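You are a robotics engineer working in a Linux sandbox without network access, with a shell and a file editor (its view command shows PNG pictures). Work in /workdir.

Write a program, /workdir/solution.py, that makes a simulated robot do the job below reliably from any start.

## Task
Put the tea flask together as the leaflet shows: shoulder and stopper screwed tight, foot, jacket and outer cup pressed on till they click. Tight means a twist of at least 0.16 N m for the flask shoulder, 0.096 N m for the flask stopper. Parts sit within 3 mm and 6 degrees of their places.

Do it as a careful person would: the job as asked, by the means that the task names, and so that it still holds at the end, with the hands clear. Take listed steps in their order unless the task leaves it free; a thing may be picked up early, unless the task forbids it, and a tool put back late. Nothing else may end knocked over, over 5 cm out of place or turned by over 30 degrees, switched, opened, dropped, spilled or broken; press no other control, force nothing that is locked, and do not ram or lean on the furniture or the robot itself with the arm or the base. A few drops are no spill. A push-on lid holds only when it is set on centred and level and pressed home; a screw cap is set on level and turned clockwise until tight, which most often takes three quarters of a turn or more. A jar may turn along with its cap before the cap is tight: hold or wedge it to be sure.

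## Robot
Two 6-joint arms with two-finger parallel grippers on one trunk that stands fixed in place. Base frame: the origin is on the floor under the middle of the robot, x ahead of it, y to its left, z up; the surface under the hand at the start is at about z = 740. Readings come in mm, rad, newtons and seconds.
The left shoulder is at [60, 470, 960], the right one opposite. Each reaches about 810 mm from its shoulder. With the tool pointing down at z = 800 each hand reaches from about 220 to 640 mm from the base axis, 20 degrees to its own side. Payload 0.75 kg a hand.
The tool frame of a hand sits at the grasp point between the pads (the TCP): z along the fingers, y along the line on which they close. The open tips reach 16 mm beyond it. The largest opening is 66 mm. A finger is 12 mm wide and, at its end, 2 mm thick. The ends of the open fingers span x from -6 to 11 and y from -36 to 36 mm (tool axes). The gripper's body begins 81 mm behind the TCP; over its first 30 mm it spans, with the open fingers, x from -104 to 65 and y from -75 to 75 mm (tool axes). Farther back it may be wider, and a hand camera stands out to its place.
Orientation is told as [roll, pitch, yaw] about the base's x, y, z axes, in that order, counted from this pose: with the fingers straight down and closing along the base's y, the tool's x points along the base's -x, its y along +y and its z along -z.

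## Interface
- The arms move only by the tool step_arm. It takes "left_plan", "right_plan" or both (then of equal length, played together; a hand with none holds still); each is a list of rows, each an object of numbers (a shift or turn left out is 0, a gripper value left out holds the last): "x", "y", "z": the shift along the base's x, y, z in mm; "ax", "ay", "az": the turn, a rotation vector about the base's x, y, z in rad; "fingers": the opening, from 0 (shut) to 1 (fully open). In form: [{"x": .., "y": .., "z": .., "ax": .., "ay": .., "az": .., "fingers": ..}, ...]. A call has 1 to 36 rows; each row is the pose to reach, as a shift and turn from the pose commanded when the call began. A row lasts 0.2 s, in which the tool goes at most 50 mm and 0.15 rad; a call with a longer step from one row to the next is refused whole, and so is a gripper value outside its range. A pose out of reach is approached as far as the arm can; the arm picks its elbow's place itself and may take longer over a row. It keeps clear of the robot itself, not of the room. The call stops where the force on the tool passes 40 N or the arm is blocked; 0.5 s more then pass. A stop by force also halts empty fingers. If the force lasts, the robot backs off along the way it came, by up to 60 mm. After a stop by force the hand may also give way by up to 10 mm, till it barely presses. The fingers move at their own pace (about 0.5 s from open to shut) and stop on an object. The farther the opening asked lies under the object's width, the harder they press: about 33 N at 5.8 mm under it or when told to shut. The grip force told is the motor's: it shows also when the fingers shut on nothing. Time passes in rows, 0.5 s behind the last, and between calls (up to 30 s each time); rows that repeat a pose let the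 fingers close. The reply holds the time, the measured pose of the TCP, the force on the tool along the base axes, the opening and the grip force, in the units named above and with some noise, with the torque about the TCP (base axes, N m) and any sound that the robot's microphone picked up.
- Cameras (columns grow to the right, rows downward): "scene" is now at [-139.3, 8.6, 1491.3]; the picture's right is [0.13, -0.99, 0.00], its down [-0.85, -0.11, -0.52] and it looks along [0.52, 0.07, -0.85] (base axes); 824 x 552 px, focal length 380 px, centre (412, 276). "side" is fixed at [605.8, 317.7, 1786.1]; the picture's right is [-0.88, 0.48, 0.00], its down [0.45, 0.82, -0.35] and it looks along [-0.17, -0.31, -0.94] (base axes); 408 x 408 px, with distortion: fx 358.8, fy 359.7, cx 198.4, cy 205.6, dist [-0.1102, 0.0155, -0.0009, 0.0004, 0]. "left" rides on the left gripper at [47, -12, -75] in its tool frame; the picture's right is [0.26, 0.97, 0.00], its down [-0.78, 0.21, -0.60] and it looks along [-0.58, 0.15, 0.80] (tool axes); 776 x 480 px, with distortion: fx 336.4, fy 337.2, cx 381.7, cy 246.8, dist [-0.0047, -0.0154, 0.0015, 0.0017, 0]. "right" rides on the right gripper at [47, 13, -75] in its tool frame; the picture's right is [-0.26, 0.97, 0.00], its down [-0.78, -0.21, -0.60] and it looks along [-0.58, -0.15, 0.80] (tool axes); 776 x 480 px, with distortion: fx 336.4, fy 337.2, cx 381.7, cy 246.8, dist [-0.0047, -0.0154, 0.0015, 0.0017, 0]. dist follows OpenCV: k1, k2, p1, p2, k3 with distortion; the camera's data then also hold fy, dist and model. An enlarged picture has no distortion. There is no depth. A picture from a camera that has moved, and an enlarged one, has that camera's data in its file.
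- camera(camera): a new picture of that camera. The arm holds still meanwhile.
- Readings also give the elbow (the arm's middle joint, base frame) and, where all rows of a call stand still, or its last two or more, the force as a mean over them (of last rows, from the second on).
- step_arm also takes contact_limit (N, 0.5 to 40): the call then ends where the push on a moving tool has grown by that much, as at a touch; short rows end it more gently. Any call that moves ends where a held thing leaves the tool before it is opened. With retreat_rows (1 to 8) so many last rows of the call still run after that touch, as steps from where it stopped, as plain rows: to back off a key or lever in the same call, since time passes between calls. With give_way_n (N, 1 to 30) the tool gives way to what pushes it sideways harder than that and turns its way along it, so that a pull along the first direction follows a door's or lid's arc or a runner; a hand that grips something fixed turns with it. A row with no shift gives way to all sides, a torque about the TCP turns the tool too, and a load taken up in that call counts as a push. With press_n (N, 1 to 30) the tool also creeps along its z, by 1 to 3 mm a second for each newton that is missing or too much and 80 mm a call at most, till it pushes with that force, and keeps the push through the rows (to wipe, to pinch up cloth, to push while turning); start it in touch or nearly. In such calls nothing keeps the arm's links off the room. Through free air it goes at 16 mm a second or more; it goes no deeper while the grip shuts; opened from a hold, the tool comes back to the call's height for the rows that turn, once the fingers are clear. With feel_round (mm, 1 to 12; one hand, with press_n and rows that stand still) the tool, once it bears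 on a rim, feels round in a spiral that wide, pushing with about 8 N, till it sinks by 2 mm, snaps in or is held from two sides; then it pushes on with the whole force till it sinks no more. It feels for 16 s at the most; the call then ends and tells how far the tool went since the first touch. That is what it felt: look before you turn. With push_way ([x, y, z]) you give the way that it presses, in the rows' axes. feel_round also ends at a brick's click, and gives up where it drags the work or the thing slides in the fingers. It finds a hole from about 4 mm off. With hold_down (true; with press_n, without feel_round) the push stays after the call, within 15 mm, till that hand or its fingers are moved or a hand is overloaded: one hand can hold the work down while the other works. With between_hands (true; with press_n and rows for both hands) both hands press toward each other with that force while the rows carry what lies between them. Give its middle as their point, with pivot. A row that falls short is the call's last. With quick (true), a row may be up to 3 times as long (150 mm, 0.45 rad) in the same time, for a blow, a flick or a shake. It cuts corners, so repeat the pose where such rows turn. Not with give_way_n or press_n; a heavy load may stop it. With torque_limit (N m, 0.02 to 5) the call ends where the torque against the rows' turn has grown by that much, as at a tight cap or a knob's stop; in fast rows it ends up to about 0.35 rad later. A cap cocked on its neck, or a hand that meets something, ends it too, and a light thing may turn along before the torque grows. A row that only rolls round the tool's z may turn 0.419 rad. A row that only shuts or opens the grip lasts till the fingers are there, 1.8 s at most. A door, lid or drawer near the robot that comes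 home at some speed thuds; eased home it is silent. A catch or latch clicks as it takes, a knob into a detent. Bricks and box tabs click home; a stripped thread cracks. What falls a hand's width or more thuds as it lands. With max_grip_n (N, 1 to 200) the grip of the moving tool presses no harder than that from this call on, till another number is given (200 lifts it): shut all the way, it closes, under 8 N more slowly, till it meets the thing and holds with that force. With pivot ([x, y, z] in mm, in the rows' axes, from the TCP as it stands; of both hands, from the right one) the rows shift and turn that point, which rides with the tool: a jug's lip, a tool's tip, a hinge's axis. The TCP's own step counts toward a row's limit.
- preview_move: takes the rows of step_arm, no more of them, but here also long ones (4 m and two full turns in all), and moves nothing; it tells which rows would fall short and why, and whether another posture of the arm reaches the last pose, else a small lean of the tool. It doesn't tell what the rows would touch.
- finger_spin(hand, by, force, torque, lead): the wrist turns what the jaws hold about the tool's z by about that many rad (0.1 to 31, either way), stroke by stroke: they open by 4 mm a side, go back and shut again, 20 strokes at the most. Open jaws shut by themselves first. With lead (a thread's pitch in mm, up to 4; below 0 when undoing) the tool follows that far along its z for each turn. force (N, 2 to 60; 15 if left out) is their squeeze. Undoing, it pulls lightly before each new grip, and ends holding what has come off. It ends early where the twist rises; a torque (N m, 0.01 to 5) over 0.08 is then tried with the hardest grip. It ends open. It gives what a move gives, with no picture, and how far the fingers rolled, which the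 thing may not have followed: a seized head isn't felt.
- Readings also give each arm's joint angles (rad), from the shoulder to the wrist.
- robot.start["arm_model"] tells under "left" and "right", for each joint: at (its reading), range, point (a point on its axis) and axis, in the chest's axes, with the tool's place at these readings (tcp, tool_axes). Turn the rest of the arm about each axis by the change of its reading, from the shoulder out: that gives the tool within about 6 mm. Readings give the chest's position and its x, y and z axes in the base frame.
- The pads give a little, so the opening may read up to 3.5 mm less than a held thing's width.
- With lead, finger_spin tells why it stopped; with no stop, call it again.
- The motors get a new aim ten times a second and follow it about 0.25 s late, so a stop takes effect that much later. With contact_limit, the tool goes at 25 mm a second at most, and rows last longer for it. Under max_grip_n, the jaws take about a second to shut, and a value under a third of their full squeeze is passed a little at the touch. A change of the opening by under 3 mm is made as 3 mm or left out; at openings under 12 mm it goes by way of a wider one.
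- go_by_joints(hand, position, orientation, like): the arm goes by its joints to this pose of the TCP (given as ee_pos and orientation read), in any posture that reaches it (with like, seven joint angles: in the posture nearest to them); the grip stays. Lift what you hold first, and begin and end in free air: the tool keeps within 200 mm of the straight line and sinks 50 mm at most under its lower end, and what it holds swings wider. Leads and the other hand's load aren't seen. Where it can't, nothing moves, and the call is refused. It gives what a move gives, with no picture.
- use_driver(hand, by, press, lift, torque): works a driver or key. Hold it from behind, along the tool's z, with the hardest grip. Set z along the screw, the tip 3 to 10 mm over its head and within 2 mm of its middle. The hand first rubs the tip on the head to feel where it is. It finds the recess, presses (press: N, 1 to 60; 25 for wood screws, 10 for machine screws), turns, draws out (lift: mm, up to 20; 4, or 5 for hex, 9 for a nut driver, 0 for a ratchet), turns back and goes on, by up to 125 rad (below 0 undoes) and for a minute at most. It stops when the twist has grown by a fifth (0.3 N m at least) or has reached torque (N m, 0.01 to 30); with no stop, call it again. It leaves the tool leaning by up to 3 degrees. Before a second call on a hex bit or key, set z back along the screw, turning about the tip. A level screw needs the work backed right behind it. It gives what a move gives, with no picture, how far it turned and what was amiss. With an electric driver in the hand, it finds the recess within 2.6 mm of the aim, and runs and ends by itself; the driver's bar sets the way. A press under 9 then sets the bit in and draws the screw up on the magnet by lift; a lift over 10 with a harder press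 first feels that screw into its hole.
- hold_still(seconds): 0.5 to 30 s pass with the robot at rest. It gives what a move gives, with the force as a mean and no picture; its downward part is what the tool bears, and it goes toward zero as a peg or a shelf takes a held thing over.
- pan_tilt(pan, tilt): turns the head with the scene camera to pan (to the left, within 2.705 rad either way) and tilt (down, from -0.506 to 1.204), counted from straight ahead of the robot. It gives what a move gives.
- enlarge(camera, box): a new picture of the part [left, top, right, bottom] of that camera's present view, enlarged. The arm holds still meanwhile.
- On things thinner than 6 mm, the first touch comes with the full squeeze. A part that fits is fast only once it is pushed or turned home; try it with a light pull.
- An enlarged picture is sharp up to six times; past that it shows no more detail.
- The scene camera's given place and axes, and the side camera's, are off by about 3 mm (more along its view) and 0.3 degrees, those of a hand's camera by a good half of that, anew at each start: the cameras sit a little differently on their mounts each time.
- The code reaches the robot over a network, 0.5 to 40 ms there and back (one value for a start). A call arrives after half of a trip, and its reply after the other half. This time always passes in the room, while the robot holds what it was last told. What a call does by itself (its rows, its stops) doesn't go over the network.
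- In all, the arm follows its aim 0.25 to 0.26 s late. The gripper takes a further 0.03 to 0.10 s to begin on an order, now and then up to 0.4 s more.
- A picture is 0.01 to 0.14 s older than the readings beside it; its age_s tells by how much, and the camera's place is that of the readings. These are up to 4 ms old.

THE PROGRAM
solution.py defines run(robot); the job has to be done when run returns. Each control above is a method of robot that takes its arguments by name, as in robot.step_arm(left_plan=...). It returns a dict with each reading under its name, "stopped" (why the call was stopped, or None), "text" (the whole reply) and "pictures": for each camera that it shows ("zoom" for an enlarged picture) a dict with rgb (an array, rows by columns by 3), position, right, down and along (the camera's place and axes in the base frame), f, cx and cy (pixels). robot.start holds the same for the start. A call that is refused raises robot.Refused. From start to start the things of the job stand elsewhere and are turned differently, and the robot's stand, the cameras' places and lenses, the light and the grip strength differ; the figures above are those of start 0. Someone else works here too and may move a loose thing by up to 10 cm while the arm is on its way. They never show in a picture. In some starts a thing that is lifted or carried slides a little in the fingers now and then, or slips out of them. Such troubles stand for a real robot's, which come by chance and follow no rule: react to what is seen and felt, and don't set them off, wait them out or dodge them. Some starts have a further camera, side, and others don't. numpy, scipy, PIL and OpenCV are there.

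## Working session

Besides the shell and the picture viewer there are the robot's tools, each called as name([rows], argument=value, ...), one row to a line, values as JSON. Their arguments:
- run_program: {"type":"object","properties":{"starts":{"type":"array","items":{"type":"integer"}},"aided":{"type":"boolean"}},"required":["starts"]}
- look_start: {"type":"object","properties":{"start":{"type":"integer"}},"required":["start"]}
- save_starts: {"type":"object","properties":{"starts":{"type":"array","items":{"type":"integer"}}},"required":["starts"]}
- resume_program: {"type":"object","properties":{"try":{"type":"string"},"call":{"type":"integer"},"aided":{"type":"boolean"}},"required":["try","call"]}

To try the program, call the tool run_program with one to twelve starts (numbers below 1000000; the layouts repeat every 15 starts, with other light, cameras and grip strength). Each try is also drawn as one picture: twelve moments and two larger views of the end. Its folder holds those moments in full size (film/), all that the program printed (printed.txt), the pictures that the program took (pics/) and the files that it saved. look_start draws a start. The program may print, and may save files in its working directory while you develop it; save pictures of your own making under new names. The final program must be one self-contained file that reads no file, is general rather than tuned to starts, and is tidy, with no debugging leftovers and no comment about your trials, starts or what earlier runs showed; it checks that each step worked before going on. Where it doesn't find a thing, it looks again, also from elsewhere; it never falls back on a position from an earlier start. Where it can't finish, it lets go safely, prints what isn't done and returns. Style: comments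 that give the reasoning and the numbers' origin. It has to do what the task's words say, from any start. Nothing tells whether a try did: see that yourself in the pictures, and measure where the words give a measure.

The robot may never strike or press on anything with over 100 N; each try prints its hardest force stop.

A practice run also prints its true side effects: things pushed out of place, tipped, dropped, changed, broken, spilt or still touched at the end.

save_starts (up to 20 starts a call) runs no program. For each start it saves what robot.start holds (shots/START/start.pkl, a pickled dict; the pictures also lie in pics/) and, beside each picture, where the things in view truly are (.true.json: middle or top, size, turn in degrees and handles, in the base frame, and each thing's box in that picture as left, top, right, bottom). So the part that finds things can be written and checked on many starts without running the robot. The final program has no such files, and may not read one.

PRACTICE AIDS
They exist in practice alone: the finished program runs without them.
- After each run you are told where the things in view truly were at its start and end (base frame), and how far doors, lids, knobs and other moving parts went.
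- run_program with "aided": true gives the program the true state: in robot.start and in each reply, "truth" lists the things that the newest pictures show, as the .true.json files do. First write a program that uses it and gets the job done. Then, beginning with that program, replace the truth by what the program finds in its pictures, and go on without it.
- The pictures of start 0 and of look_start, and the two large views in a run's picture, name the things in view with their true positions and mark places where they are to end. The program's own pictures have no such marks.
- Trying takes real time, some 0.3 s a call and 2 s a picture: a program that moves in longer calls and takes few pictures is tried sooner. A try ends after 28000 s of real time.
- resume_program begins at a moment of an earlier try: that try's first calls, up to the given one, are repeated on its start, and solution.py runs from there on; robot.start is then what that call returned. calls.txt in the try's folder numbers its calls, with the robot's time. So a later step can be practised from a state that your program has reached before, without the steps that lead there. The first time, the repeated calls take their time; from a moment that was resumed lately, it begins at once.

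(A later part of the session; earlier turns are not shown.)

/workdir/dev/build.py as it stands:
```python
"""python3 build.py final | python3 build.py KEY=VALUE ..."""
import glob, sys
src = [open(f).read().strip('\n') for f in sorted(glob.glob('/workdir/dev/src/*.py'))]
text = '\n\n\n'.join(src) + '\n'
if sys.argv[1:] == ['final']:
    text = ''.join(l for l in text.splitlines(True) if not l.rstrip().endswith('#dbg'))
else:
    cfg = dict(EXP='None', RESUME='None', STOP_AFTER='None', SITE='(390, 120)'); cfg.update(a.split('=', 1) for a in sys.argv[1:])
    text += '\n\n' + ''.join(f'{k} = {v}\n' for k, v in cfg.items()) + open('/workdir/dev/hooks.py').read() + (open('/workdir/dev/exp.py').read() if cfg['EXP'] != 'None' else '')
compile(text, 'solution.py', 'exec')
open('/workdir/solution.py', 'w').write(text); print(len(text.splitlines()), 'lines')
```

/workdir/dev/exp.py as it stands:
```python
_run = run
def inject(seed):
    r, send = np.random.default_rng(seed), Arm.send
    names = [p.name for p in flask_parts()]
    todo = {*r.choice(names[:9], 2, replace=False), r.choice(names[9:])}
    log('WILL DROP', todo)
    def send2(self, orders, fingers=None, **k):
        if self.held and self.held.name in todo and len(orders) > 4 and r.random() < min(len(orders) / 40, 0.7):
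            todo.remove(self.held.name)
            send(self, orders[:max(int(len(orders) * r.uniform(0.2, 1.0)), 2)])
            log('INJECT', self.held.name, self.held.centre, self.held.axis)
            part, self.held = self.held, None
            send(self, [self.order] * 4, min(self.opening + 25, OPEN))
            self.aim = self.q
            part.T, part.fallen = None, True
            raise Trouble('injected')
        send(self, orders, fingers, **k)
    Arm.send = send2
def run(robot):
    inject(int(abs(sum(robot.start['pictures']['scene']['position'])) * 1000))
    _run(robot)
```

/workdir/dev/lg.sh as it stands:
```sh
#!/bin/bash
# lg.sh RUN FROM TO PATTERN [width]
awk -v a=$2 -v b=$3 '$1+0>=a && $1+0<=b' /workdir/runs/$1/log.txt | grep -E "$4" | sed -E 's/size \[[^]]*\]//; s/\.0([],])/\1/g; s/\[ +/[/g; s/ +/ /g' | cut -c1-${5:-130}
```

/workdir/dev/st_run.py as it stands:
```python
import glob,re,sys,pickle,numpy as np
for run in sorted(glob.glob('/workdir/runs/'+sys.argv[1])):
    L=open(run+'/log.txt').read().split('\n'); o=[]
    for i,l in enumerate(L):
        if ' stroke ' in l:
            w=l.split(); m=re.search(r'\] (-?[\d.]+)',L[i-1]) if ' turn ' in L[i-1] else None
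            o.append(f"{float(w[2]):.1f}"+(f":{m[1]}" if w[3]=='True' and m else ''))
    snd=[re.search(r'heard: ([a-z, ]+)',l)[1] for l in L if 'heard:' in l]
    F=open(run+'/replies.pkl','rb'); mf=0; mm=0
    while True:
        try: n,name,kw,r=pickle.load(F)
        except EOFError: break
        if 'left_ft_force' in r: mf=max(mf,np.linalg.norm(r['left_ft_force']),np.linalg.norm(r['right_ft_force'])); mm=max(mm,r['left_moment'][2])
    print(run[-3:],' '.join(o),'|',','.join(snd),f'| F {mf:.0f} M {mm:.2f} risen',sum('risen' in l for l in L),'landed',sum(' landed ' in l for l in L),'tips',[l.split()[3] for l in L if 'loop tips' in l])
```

resume_program(try="046_start157", call=179, aided=true)

```text
start 157: the program ran to its end; ended at 335 s after 38 calls; force stops 0; side effects: none; picture: runs/047_start157/film.png
truly, at the start (base frame, mm): flask boot middle [261.0, 274.0, 746.0], turned 25.0 degrees; liner cushion middle [626.0, 110.0, 752.0], turned -178.0 degrees; steel liner middle [538.0, 321.0, 764.0], turned 175.0 degrees; carry loop middle [595.0, -94.0, 748.0], turned 172.0 degrees; neck gasket middle [415.0, 303.0, 745.0], turned -55.0 degrees; tea strainer middle [382.0, 118.0, 767.0], turned -122.0 degrees; inner cup middle [312.0, -147.0, 764.0], turned 7.0 degrees; flask foot middle [480.0, 127.0, 755.0], turned 167.0 degrees; flask jacket middle [628.0, 568.0, 772.0], turned 18.0 degrees; flask shoulder middle [452.0, -101.0, 767.0], turned -5.0 degrees; flask stopper middle [635.0, -241.0, 753.0], turned -128.0 degrees; outer cup middle [508.0, 428.0, 766.0], turned -137.0 degrees; liner block middle [610.0, 340.0, 752.0], turned -90.0 degrees
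truly, at the end (base frame, mm): flask boot middle [349.0, 140.0, 746.0], turned 20.0 degrees; liner cushion middle [348.0, 140.0, 772.0], turned -102.0 degrees; steel liner middle [538.0, 321.0, 764.0], turned 175.0 degrees; carry loop middle [595.0, -94.0, 748.0], turned 172.0 degrees; neck gasket middle [415.0, 303.0, 745.0], turned -55.0 degrees; tea strainer middle [346.0, 373.0, 767.0], turned -94.0 degrees; inner cup middle [312.0, -147.0, 764.0], turned 7.0 degrees; flask foot middle [349.0, 140.0, 759.0], turned -117.0 degrees; flask jacket middle [628.0, 568.0, 772.0], turned 18.0 degrees; flask shoulder middle [452.0, -101.0, 767.0], turned -5.0 degrees; flask stopper middle [635.0, -241.0, 753.0], turned -128.0 degrees; outer cup middle [508.0, 428.0, 766.0], turned -137.0 degrees
Not put in: liner, jacket, loop, gasket, strainer, shoulder, stopper, inner cup, outer cup
```

```bash
cd /workdir/dev && ./lg.sh 047_start157 0 2000 'seated|press|landed|lower|TROUBLE' 100
```

```text
194 lower 1.23 [-1.12 1.84 -1.84] [0.41 -0.38 1.54]
195 lower 3.03 [-1.32 2.13 -1.01] [-1.21 1.81 2.75]
196 lower 4.83 [-1.32 2.04 0.50] [-1.61 2.02 4.16]
197 lower 6.63 [-1.08 1.36 0.08] [-0.57 0.90 3.86]
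198 lower 8.43 [-1.46 1.97 -1.16] [-0.45 1.34 1.92]
199 lower 0.19 [-1.46 1.97 -0.96] [-1.00 1.75 2.11]
200 lower 0.39 [-1.56 1.88 -1.95] [-1.07 1.18 2.14]
201 lower 0.58 [-1.56 1.88 -1.76] [-0.95 1.18 1.81]
203 landed cushion 4.92 TRUE [348, 141, 777] tilt 2 yaw -102.0 z [764, 790]
207 seated? cushion 0.61 0.44 0.78 False TRUE [348, 140, 772] tilt 0 yaw -102.0 z [760, 784]
```

```bash
cd /workdir/dev && cp -r src bak/src_048 && python3 build.py
```

```text
2467 lines
```

run_program(starts=[161,162,163,164,165,166,167,168,169,170,171,172])

```text
start 161: the program ran to its end; ended at 1951 s after 1092 calls; force stops 0; side effects: none; picture: runs/048_start161/film.png
truly, at the start (base frame, mm): flask boot middle [464.0, 192.0, 746.0], turned 0.0 degrees; liner cushion middle [468.0, 302.0, 752.0], turned 2.0 degrees; steel liner middle [285.0, 379.0, 764.0], turned 27.0 degrees; carry loop middle [623.0, -208.0, 748.0], turned -75.0 degrees; neck gasket middle [389.0, -38.0, 745.0], turned -117.0 degrees; tea strainer middle [677.0, 119.0, 767.0], turned -156.0 degrees; inner cup middle [496.0, -164.0, 764.0], turned 48.0 degrees; flask foot middle [631.0, 18.0, 755.0], turned -131.0 degrees; flask jacket middle [434.0, 399.0, 772.0], turned 15.0 degrees; flask shoulder middle [560.0, 149.0, 767.0], turned 102.0 degrees; flask stopper middle [466.0, -32.0, 753.0], turned 128.0 degrees; outer cup middle [392.0, 106.0, 766.0], turned 70.0 degrees; liner block middle [610.0, 240.0, 752.0], turned -90.0 degrees
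truly, at the end (base frame, mm): flask boot middle [371.0, 139.0, 746.0], turned -14.0 degrees; liner cushion middle [370.0, 139.0, 772.0], turned 81.0 degrees; steel liner middle [371.0, 139.0, 855.0], turned 15.0 degrees; carry loop middle [359.0, 146.0, 890.0], turned 150.0 degrees; neck gasket middle [370.0, 140.0, 925.0], turned -30.0 degrees; tea strainer middle [371.0, 139.0, 922.0], turned -81.0 degrees; inner cup middle [371.0, 139.0, 958.0], turned 169.0 degrees; flask foot middle [371.0, 139.0, 759.0], turned -146.0 degrees; flask jacket middle [371.0, 139.0, 839.0], turned 104.0 degrees; flask shoulder middle [371.0, 139.0, 933.0], turned -5.0 degrees; flask stopper middle [371.0, 139.0, 964.0], turned 67.0 degrees; outer cup middle [371.0, 139.0, 961.0], turned 157.0 degrees
cushion: the cushion is not where it was
The flask is together.

start 162: the program ran to its end; ended at 1985 s after 1111 calls; force stops 0; side effects: none; picture: runs/048_start162/film.png
truly, at the start (base frame, mm): flask boot middle [607.0, 221.0, 746.0], turned -88.0 degrees; liner cushion middle [380.0, 414.0, 752.0], turned 147.0 degrees; steel liner middle [547.0, 209.0, 763.0], turned -11.0 degrees; carry loop middle [517.0, -235.0, 748.0], turned 7.0 degrees; neck gasket middle [560.0, 95.0, 745.0], turned 36.0 degrees; tea strainer middle [338.0, 145.0, 767.0], turned 39.0 degrees; inner cup middle [446.0, -48.0, 764.0], turned -172.0 degrees; flask foot middle [479.0, 437.0, 755.0], turned 132.0 degrees; flask jacket middle [461.0, 294.0, 772.0], turned 178.0 degrees; flask shoulder middle [403.0, -173.0, 767.0], turned -26.0 degrees; flask stopper middle [599.0, -152.0, 753.0], turned -94.0 degrees; outer cup middle [650.0, 457.0, 766.0], turned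 -93.0 degrees; liner block middle [624.0, 355.0, 752.0], turned -86.0 degrees
truly, at the end (base frame, mm): flask boot middle [375.0, 132.0, 746.0], turned -118.0 degrees; liner cushion middle [376.0, 131.0, 772.0], turned -171.0 degrees; steel liner middle [376.0, 132.0, 855.0], turned 55.0 degrees; carry loop middle [388.0, 138.0, 890.0], turned 27.0 degrees; neck gasket middle [375.0, 132.0, 925.0], turned 108.0 degrees; tea strainer middle [376.0, 132.0, 922.0], turned 133.0 degrees; inner cup middle [376.0, 132.0, 958.0], turned -66.0 degrees; flask foot middle [375.0, 132.0, 759.0], turned 154.0 degrees; flask jacket middle [375.0, 132.0, 839.0], turned 78.0 degrees; flask shoulder middle [375.0, 132.0, 933.0], turned -107.0 degrees; flask stopper middle [375.0, 132.0, 964.0], turned -143.0 degrees; outer cup middle [375.0, 132.0, 961.0], turned -46.0 degrees
foot: the foot is not where it was
The flask is together.

start 163: the program ran to its end; ended at 1950 s after 1125 calls; force stops 0; side effects: none; picture: runs/048_start163/film.png
truly, at the start (base frame, mm): flask boot middle [508.0, 278.0, 746.0], turned -114.0 degrees; liner cushion middle [723.0, 401.0, 752.0], turned 52.0 degrees; steel liner middle [395.0, 320.0, 764.0], turned 67.0 degrees; carry loop middle [580.0, -39.0, 748.0], turned -57.0 degrees; neck gasket middle [581.0, -153.0, 745.0], turned 134.0 degrees; tea strainer middle [574.0, 111.0, 767.0], turned 17.0 degrees; inner cup middle [471.0, -76.0, 764.0], turned -11.0 degrees; flask foot middle [624.0, 200.0, 755.0], turned -53.0 degrees; flask jacket middle [401.0, 407.0, 772.0], turned -34.0 degrees; flask shoulder middle [359.0, 170.0, 767.0], turned -167.0 degrees; flask stopper middle [453.0, 109.0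, 753.0], turned -29.0 degrees; outer cup middle [468.0, 578.0, 766.0], turned 47.0 degrees; liner block middle [610.0, 390.0, 752.0], turned -90.0 degrees
truly, at the end (base frame, mm): flask boot middle [347.0, 164.0, 746.0], turned -137.0 degrees; liner cushion middle [348.0, 163.0, 772.0], turned 98.0 degrees; steel liner middle [348.0, 164.0, 855.0], turned -1.0 degrees; carry loop middle [358.0, 174.0, 890.0], turned 43.0 degrees; neck gasket middle [348.0, 164.0, 925.0], turned -133.0 degrees; tea strainer middle [348.0, 164.0, 922.0], turned 89.0 degrees; inner cup middle [348.0, 164.0, 958.0], turned -176.0 degrees; flask foot middle [347.0, 164.0, 759.0], turned 6.0 degrees; flask jacket middle [347.0, 164.0, 839.0], turned 104.0 degrees; flask shoulder middle [347.0, 164.0, 933.0], turned 101.0 degrees; flask stopper middle [347.0, 164.0, 964.0], turned -61.0 degrees; outer cup middle [347.0, 164.0, 961.0], turned 76.0 degrees
The flask is together.

start 164: the program ran to its end; ended at 1981 s after 1099 calls; force stops 0; side effects: none; picture: runs/048_start164/film.png
truly, at the start (base frame, mm): flask boot middle [360.0, 167.0, 746.0], turned -61.0 degrees; liner cushion middle [475.0, 289.0, 752.0], turned 12.0 degrees; steel liner middle [362.0, 474.0, 764.0], turned 20.0 degrees; carry loop middle [391.0, -27.0, 748.0], turned 25.0 degrees; neck gasket middle [453.0, 175.0, 745.0], turned 7.0 degrees; tea strainer middle [536.0, -45.0, 767.0], turned -171.0 degrees; inner cup middle [371.0, -158.0, 764.0], turned -104.0 degrees; flask foot middle [527.0, 66.0, 755.0], turned -133.0 degrees; flask jacket middle [715.0, 205.0, 772.0], turned 78.0 degrees; flask shoulder middle [594.0, 230.0, 767.0], turned 104.0 degrees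; flask stopper middle [526.0, -266.0, 753.0], turned -20.0 degrees; outer cup middle [337.0, 273.0, 766.0], turned 72.0 degrees; liner block middle [610.0, 340.0, 752.0], turned -90.0 degrees; flask leaflet middle [740.0, -167.0, 873.0], turned -98.0 degrees
truly, at the end (base frame, mm): flask boot middle [337.0, 139.0, 746.0], turned -64.0 degrees; liner cushion middle [337.0, 138.0, 772.0], turned 74.0 degrees; steel liner middle [337.0, 139.0, 855.0], turned 42.0 degrees; carry loop middle [347.0, 149.0, 890.0], turned 42.0 degrees; neck gasket middle [337.0, 139.0, 925.0], turned 81.0 degrees; tea strainer middle [337.0, 138.0, 922.0], turned -144.0 degrees; inner cup middle [337.0, 139.0, 958.0], turned 1.0 degrees; flask foot middle [337.0, 139.0, 759.0], turned -65.0 degrees; flask jacket middle [337.0, 139.0, 839.0], turned 66.0 degrees; flask shoulder middle [337.0, 139.0, 933.0], turned -17.0 degrees; flask stopper middle [337.0, 139.0, 964.0], turned -64.0 degrees; outer cup middle [337.0, 139.0, 961.0], turned 47.0 degrees
The flask is together.

start 165: the program ran to its end; ended at 1976 s after 1095 calls; force stops 0; side effects: none; picture: runs/048_start165/film.png
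truly, at the start (base frame, mm): flask boot middle [537.0, 70.0, 746.0], turned 22.0 degrees; liner cushion middle [631.0, 151.0, 752.0], turned -52.0 degrees; steel liner middle [375.0, 269.0, 764.0], turned -146.0 degrees; carry loop middle [457.0, -291.0, 748.0], turned 63.0 degrees; neck gasket middle [393.0, -18.0, 745.0], turned 147.0 degrees; tea strainer middle [522.0, -10.0, 767.0], turned -5.0 degrees; inner cup middle [449.0, -174.0, 764.0], turned 50.0 degrees; flask foot middle [537.0, 203.0, 755.0], turned -169.0 degrees; flask jacket middle [277.0, 268.0, 772.0], turned 101.0 degrees; flask shoulder middle [291.0, -50.0, 767.0], turned 9.0 degrees; flask stopper middle [609.0, -89.0, 753.0], turned -34.0 degrees; outer cup middle [377.0, 471.0, 766.0], turned -74.0 degrees; liner block middle [610.0, 290.0, 752.0], turned -90.0 degrees
truly, at the end (base frame, mm): flask boot middle [346.0, 103.0, 746.0], turned 11.0 degrees; liner cushion middle [346.0, 103.0, 772.0], turned 16.0 degrees; steel liner middle [346.0, 104.0, 855.0], turned -36.0 degrees; carry loop middle [357.0, 113.0, 890.0], turned 44.0 degrees; neck gasket middle [346.0, 104.0, 925.0], turned -65.0 degrees; tea strainer middle [346.0, 104.0, 922.0], turned 102.0 degrees; inner cup middle [347.0, 103.0, 958.0], turned 156.0 degrees; flask foot middle [346.0, 103.0, 759.0], turned -95.0 degrees; flask jacket middle [346.0, 103.0, 839.0], turned 106.0 degrees; flask shoulder middle [346.0, 103.0, 933.0], turned -66.0 degrees; flask stopper middle [346.0, 103.0, 964.0], turned -63.0 degrees; outer cup middle [346.0, 103.0, 961.0], turned -29.0 degrees
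The flask is together.

start 166: the program ran to its end; ended at 2031 s after 1079 calls; force stops 0; side effects: none; picture: runs/048_start166/film.png
truly, at the start (base frame, mm): flask boot middle [431.0, 326.0, 746.0], turned -146.0 degrees; liner cushion middle [536.0, 318.0, 752.0], turned 84.0 degrees; steel liner middle [442.0, 207.0, 764.0], turned -98.0 degrees; carry loop middle [319.0, -87.0, 748.0], turned 83.0 degrees; neck gasket middle [619.0, -286.0, 745.0], turned -13.0 degrees; tea strainer middle [513.0, -22.0, 767.0], turned 165.0 degrees; inner cup middle [582.0, 92.0, 764.0], turned 84.0 degrees; flask foot middle [314.0, 475.0, 755.0], turned 27.0 degrees; flask jacket middle [747.0, 315.0, 772.0], turned 88.0 degrees; flask shoulder middle [445.0, 82.0, 767.0], turned -46.0 degrees; flask stopper middle [494.0, -180.0, 753.0], turned 24.0 degrees; outer cup middle [567.0, 532.0, 766.0], turned -168.0 degrees; liner block middle [610.0, 340.0, 752.0], turned -90.0 degrees
truly, at the end (base frame, mm): flask boot middle [346.0, 87.0, 746.0], turned 180.0 degrees; liner cushion middle [347.0, 86.0, 772.0], turned 125.0 degrees; steel liner middle [347.0, 87.0, 855.0], turned 9.0 degrees; carry loop middle [333.0, 94.0, 890.0], turned 148.0 degrees; neck gasket middle [347.0, 87.0, 925.0], turned 126.0 degrees; tea strainer middle [347.0, 87.0, 922.0], turned -82.0 degrees; inner cup middle [347.0, 87.0, 958.0], turned 159.0 degrees; flask foot middle [346.0, 87.0, 759.0], turned 70.0 degrees; flask jacket middle [346.0, 87.0, 839.0], turned 60.0 degrees; flask shoulder middle [346.0, 87.0, 933.0], turned -145.0 degrees; flask stopper middle [346.0, 87.0, 964.0], turned -97.0 degrees; outer cup middle [346.0, 87.0, 961.0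], turned -138.0 degrees
jacket: the hand does not get round the jacket
The flask is together.

start 167: the program ran to its end; ended at 1890 s after 1045 calls; force stops 0; side effects: none; picture: runs/048_start167/film.png
truly, at the start (base frame, mm): flask boot middle [542.0, 17.0, 746.0], turned -87.0 degrees; liner cushion middle [691.0, 231.0, 752.0], turned -152.0 degrees; steel liner middle [507.0, 330.0, 764.0], turned 6.0 degrees; carry loop middle [538.0, -223.0, 748.0], turned -89.0 degrees; neck gasket middle [359.0, 5.0, 745.0], turned -47.0 degrees; tea strainer middle [542.0, -91.0, 767.0], turned -10.0 degrees; inner cup middle [264.0, 64.0, 764.0], turned -18.0 degrees; flask foot middle [475.0, 110.0, 755.0], turned 80.0 degrees; flask jacket middle [449.0, 218.0, 772.0], turned 158.0 degrees; flask shoulder middle [451.0, -136.0, 767.0], turned 6.0 degrees; flask stopper middle [607.0, 191.0, 753.0], turned -126.0 degrees; outer cup middle [503.0, 505.0, 766.0], turned 26.0 degrees; flask leaflet middle [765.0, -167.0, 873.0], turned -94.0 degrees
truly, at the end (base frame, mm): flask boot middle [357.0, 174.0, 746.0], turned 1.0 degrees; liner cushion middle [357.0, 173.0, 772.0], turned -92.0 degrees; steel liner middle [358.0, 173.0, 855.0], turned 54.0 degrees; carry loop middle [368.0, 184.0, 890.0], turned 46.0 degrees; neck gasket middle [357.0, 173.0, 925.0], turned 39.0 degrees; tea strainer middle [358.0, 173.0, 922.0], turned 111.0 degrees; inner cup middle [357.0, 174.0, 958.0], turned 57.0 degrees; flask foot middle [357.0, 174.0, 759.0], turned 155.0 degrees; flask jacket middle [357.0, 174.0, 839.0], turned 93.0 degrees; flask shoulder middle [357.0, 174.0, 933.0], turned -55.0 degrees; flask stopper middle [357.0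, 174.0, 964.0], turned 115.0 degrees; outer cup middle [357.0, 174.0, 961.0], turned 61.0 degrees
outer cup: the outer cup is not where it was
The flask is together.

start 168: the program ran to its end; ended at 1912 s after 1091 calls; force stops 0; side effects: none; picture: runs/048_start168/film.png
truly, at the start (base frame, mm): flask boot middle [654.0, 194.0, 746.0], turned -8.0 degrees; liner cushion middle [519.0, 210.0, 752.0], turned 143.0 degrees; steel liner middle [269.0, 313.0, 764.0], turned 56.0 degrees; carry loop middle [512.0, -187.0, 748.0], turned 172.0 degrees; neck gasket middle [621.0, 302.0, 745.0], turned -148.0 degrees; tea strainer middle [551.0, 16.0, 767.0], turned 65.0 degrees; inner cup middle [407.0, -106.0, 764.0], turned -96.0 degrees; flask foot middle [300.0, 509.0, 755.0], turned 32.0 degrees; flask jacket middle [352.0, 389.0, 772.0], turned 95.0 degrees; flask shoulder middle [344.0, 65.0, 767.0], turned 104.0 degrees; flask stopper middle [620.0, -29.0, 753.0], turned 54.0 degrees; outer cup middle [427.0, 264.0, 766.0], turned -92.0 degrees
truly, at the end (base frame, mm): flask boot middle [385.0, 135.0, 746.0], turned -26.0 degrees; liner cushion middle [385.0, 135.0, 772.0], turned -142.0 degrees; steel liner middle [384.0, 135.0, 855.0], turned 32.0 degrees; carry loop middle [395.0, 146.0, 890.0], turned 48.0 degrees; neck gasket middle [384.0, 135.0, 925.0], turned -89.0 degrees; tea strainer middle [385.0, 135.0, 922.0], turned 158.0 degrees; inner cup middle [385.0, 135.0, 958.0], turned 9.0 degrees; flask foot middle [385.0, 135.0, 759.0], turned 65.0 degrees; flask jacket middle [385.0, 135.0, 839.0], turned 163.0 degrees; flask shoulder middle [385.0, 135.0, 933.0], turned 27.0 degrees; flask stopper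 middle [385.0, 135.0, 964.0], turned 25.0 degrees; outer cup middle [385.0, 135.0, 961.0], turned -92.0 degrees
The flask is together.

start 169: the program ran to its end; ended at 1896 s after 1072 calls; force stops 0; side effects: none; picture: runs/048_start169/film.png
truly, at the start (base frame, mm): flask boot middle [354.0, 171.0, 746.0], turned 64.0 degrees; liner cushion middle [458.0, 477.0, 752.0], turned 122.0 degrees; steel liner middle [396.0, 104.0, 764.0], turned 137.0 degrees; carry loop middle [601.0, -45.0, 748.0], turned -139.0 degrees; neck gasket middle [653.0, 224.0, 745.0], turned 156.0 degrees; tea strainer middle [365.0, -90.0, 767.0], turned -9.0 degrees; inner cup middle [489.0, -266.0, 764.0], turned 36.0 degrees; flask foot middle [518.0, 264.0, 755.0], turned 94.0 degrees; flask jacket middle [316.0, 329.0, 772.0], turned 91.0 degrees; flask shoulder middle [561.0, 121.0, 767.0], turned 22.0 degrees; flask stopper middle [275.0, -102.0, 753.0], turned 138.0 degrees; outer cup middle [756.0, 385.0, 766.0], turned -4.0 degrees; liner block middle [610.0, 340.0, 752.0], turned -90.0 degrees
truly, at the end (base frame, mm): flask boot middle [377.0, 149.0, 746.0], turned 63.0 degrees; liner cushion middle [377.0, 148.0, 772.0], turned 163.0 degrees; steel liner middle [377.0, 149.0, 855.0], turned 60.0 degrees; carry loop middle [388.0, 159.0, 890.0], turned 45.0 degrees; neck gasket middle [376.0, 150.0, 925.0], turned -127.0 degrees; tea strainer middle [377.0, 149.0, 922.0], turned 95.0 degrees; inner cup middle [378.0, 149.0, 958.0], turned 157.0 degrees; flask foot middle [377.0, 149.0, 759.0], turned 158.0 degrees; flask jacket middle [377.0, 149.0, 839.0], turned 121.0 degrees; flask shoulder middle [377.0, 149.0, 933.0],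 turned -81.0 degrees; flask stopper middle [377.0, 149.0, 964.0], turned -11.0 degrees; outer cup middle [377.0, 149.0, 961.0], turned 36.0 degrees
outer cup: the outer cup is not where it was
The flask is together.

start 170: the program ran to its end; ended at 1813 s after 1013 calls; force stops 0; side effects: none; picture: runs/048_start170/film.png
truly, at the start (base frame, mm): flask boot middle [657.0, 200.0, 746.0], turned 126.0 degrees; liner cushion middle [458.0, 180.0, 752.0], turned -11.0 degrees; steel liner middle [603.0, 309.0, 764.0], turned -95.0 degrees; carry loop middle [562.0, 64.0, 748.0], turned 62.0 degrees; neck gasket middle [539.0, -143.0, 745.0], turned -57.0 degrees; tea strainer middle [566.0, 181.0, 767.0], turned -178.0 degrees; inner cup middle [424.0, -81.0, 764.0], turned -59.0 degrees; flask foot middle [384.0, 354.0, 755.0], turned 3.0 degrees; flask jacket middle [389.0, 643.0, 772.0], turned 140.0 degrees; flask shoulder middle [389.0, 94.0, 767.0], turned 142.0 degrees; flask stopper middle [675.0, 69.0, 753.0], turned 153.0 degrees; outer cup middle [297.0, 507.0, 766.0], turned 18.0 degrees
truly, at the end (base frame, mm): flask boot middle [342.0, 133.0, 746.0], turned 98.0 degrees; liner cushion middle [341.0, 132.0, 772.0], turned 66.0 degrees; steel liner middle [342.0, 133.0, 855.0], turned 30.0 degrees; carry loop middle [354.0, 140.0, 890.0], turned 32.0 degrees; neck gasket middle [341.0, 133.0, 925.0], turned 21.0 degrees; tea strainer middle [341.0, 133.0, 922.0], turned 49.0 degrees; flask foot middle [342.0, 133.0, 759.0], turned 65.0 degrees; flask jacket middle [342.0, 133.0, 839.0], turned 105.0 degrees; flask shoulder middle [342.0, 133.0, 933.0], turned 53.0 degrees; flask stopper middle [342.0,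 133.0, 964.0], turned 49.0 degrees; outer cup middle [342.0, 133.0, 961.0], turned 48.0 degrees
The flask is together.

start 171: the program ran to its end; ended at 1953 s after 1137 calls; force stops 0; side effects: none; picture: runs/048_start171/film.png
truly, at the start (base frame, mm): flask boot middle [514.0, 187.0, 746.0], turned -145.0 degrees; liner cushion middle [349.0, 252.0, 752.0], turned -89.0 degrees; steel liner middle [671.0, 197.0, 764.0], turned -104.0 degrees; carry loop middle [305.0, 26.0, 748.0], turned -95.0 degrees; neck gasket middle [449.0, 41.0, 745.0], turned -153.0 degrees; tea strainer middle [506.0, -122.0, 767.0], turned 14.0 degrees; inner cup middle [538.0, -22.0, 764.0], turned 52.0 degrees; flask foot middle [718.0, 329.0, 755.0], turned -145.0 degrees; flask jacket middle [484.0, 449.0, 772.0], turned -10.0 degrees; flask shoulder middle [363.0, -233.0, 767.0], turned -116.0 degrees; flask stopper middle [633.0, 121.0, 753.0], turned 0.0 degrees; outer cup middle [372.0, 136.0, 766.0], turned -133.0 degrees; liner block middle [610.0, 340.0, 752.0], turned -90.0 degrees
truly, at the end (base frame, mm): flask boot middle [388.0, 154.0, 746.0], turned -162.0 degrees; liner cushion middle [388.0, 154.0, 772.0], turned -17.0 degrees; steel liner middle [388.0, 154.0, 855.0], turned 38.0 degrees; carry loop middle [401.0, 161.0, 890.0], turned 28.0 degrees; neck gasket middle [387.0, 154.0, 925.0], turned -133.0 degrees; tea strainer middle [388.0, 155.0, 922.0], turned 116.0 degrees; inner cup middle [388.0, 154.0, 958.0], turned 159.0 degrees; flask foot middle [388.0, 154.0, 759.0], turned -103.0 degrees; flask jacket middle [388.0, 154.0, 839.0], turned 102.0 degrees; flask shoulder middle [388.0, 154.0, 933.0], turned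 166.0 degrees; flask stopper middle [388.0, 154.0, 964.0], turned -108.0 degrees; outer cup middle [388.0, 154.0, 961.0], turned -47.0 degrees
gasket: the gasket is not where it was
The flask is together.

start 172: the program ran to its end; ended at 1928 s after 1055 calls; force stops 0; side effects: none; picture: runs/048_start172/film.png
truly, at the start (base frame, mm): flask boot middle [261.0, 274.0, 746.0], turned 25.0 degrees; liner cushion middle [626.0, 110.0, 752.0], turned -178.0 degrees; steel liner middle [538.0, 321.0, 764.0], turned 175.0 degrees; carry loop middle [595.0, -93.0, 748.0], turned 172.0 degrees; neck gasket middle [415.0, 304.0, 745.0], turned -55.0 degrees; tea strainer middle [382.0, 118.0, 767.0], turned -122.0 degrees; inner cup middle [312.0, -147.0, 764.0], turned 8.0 degrees; flask foot middle [480.0, 127.0, 755.0], turned 167.0 degrees; flask jacket middle [628.0, 568.0, 772.0], turned 18.0 degrees; flask shoulder middle [452.0, -101.0, 767.0], turned -5.0 degrees; flask stopper middle [635.0, -241.0, 753.0], turned -128.0 degrees; outer cup middle [508.0, 428.0, 766.0], turned -137.0 degrees
truly, at the end (base frame, mm): flask boot middle [351.0, 164.0, 746.0], turned 27.0 degrees; liner cushion middle [351.0, 163.0, 772.0], turned -102.0 degrees; steel liner middle [351.0, 164.0, 855.0], turned 31.0 degrees; carry loop middle [361.0, 175.0, 890.0], turned 46.0 degrees; neck gasket middle [350.0, 164.0, 925.0], turned 13.0 degrees; tea strainer middle [351.0, 163.0, 922.0], turned -32.0 degrees; inner cup middle [351.0, 164.0, 958.0], turned 27.0 degrees; flask foot middle [351.0, 164.0, 759.0], turned -114.0 degrees; flask jacket middle [351.0, 164.0, 839.0], turned 105.0 degrees; flask shoulder middle [351.0, 164.0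, 933.0], turned -62.0 degrees; flask stopper middle [351.0, 164.0, 964.0], turned -171.0 degrees; outer cup middle [351.0, 164.0, 961.0], turned -92.0 degrees
The flask is together.
```

```bash
cd /workdir/dev && python3 st_run.py '048*' | cut -c1-90
```

```text
161 4.4 5.0:0.46 0.0:0.47 4.2 5.2:0.36 0.0:0.40 | snap,snap,snap | F 37 M 0.47 risen 1 lan
162 4.4 5.1:0.50 0.0:0.43 4.4 5.0:0.48 0.1:0.51 | snap,snap,snap | F 29 M 0.51 risen 0 lan
163 4.4 5.0:0.65 0.1:0.50 4.2 5.2:0.47 0.0:0.38 | snap,snap,snap | F 31 M 0.65 risen 0 lan
164 4.4 5.0:0.43 0.1:0.61 4.2 5.2:0.37 0.0:0.30 | snap,snap,snap | F 33 M 0.61 risen 0 lan
165 4.4 5.1:0.41 0.0:0.44 4.4 5.0:0.54 0.0:0.29 | snap,snap,snap | F 35 M 0.54 risen 0 lan
166 4.4 5.0:0.44 0.1:0.44 4.4 5.0:0.51 0.0:0.42 | snap,snap,snap | F 30 M 0.51 risen 0 lan
167 4.4 5.0:0.41 0.0:0.41 4.2 5.2:0.44 0.0:0.39 | snap,snap,snap | F 35 M 0.44 risen 0 lan
168 4.4 5.1:0.42 0.0:0.45 4.4 5.0:0.28 0.0:0.34 | snap,snap,snap | F 31 M 0.45 risen 0 lan
169 4.2 5.3:0.52 0.0:0.47 4.2 5.2:0.66 0.0:0.41 | snap,snap,snap | F 37 M 0.66 risen 0 lan
170 4.4 5.0:0.61 0.1:0.66 4.4 5.0:0.42 0.0:0.36 | snap,snap,snap | F 30 M 0.66 risen 1 lan
171 4.2 5.2:0.44 0.0:0.42 4.4 5.0:0.41 0.0:0.34 | snap,snap,snap | F 33 M 0.44 risen 0 lan
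172 4.4 5.1:0.41 0.1:0.53 4.4 5.0:0.36 0.0:0.34 | snap,snap,snap | F 37 M 0.53 risen 0 lan
```

```bash
cd /workdir/dev && diff -rq src bak/src_048; python3 build.py final && wc -l /workdir/solution.py && python3 -m py_compile /workdir/solution.py && grep -n -i -E "dbg|log\(|show\(|pickle|open\(|imwrite|\.save|truth|start [0-9]|run [0-9]|trial|earlier run|TODO|XXX" /workdir/solution.py
```

```text
2346 lines
2346 /workdir/solution.py
1441:        logs = np.log(cv2.remap(cv2.blur(view.rgb, (3, 3)), pixels.astype('f4'), None, cv2.INTER_LINEAR) + 15.0)
```

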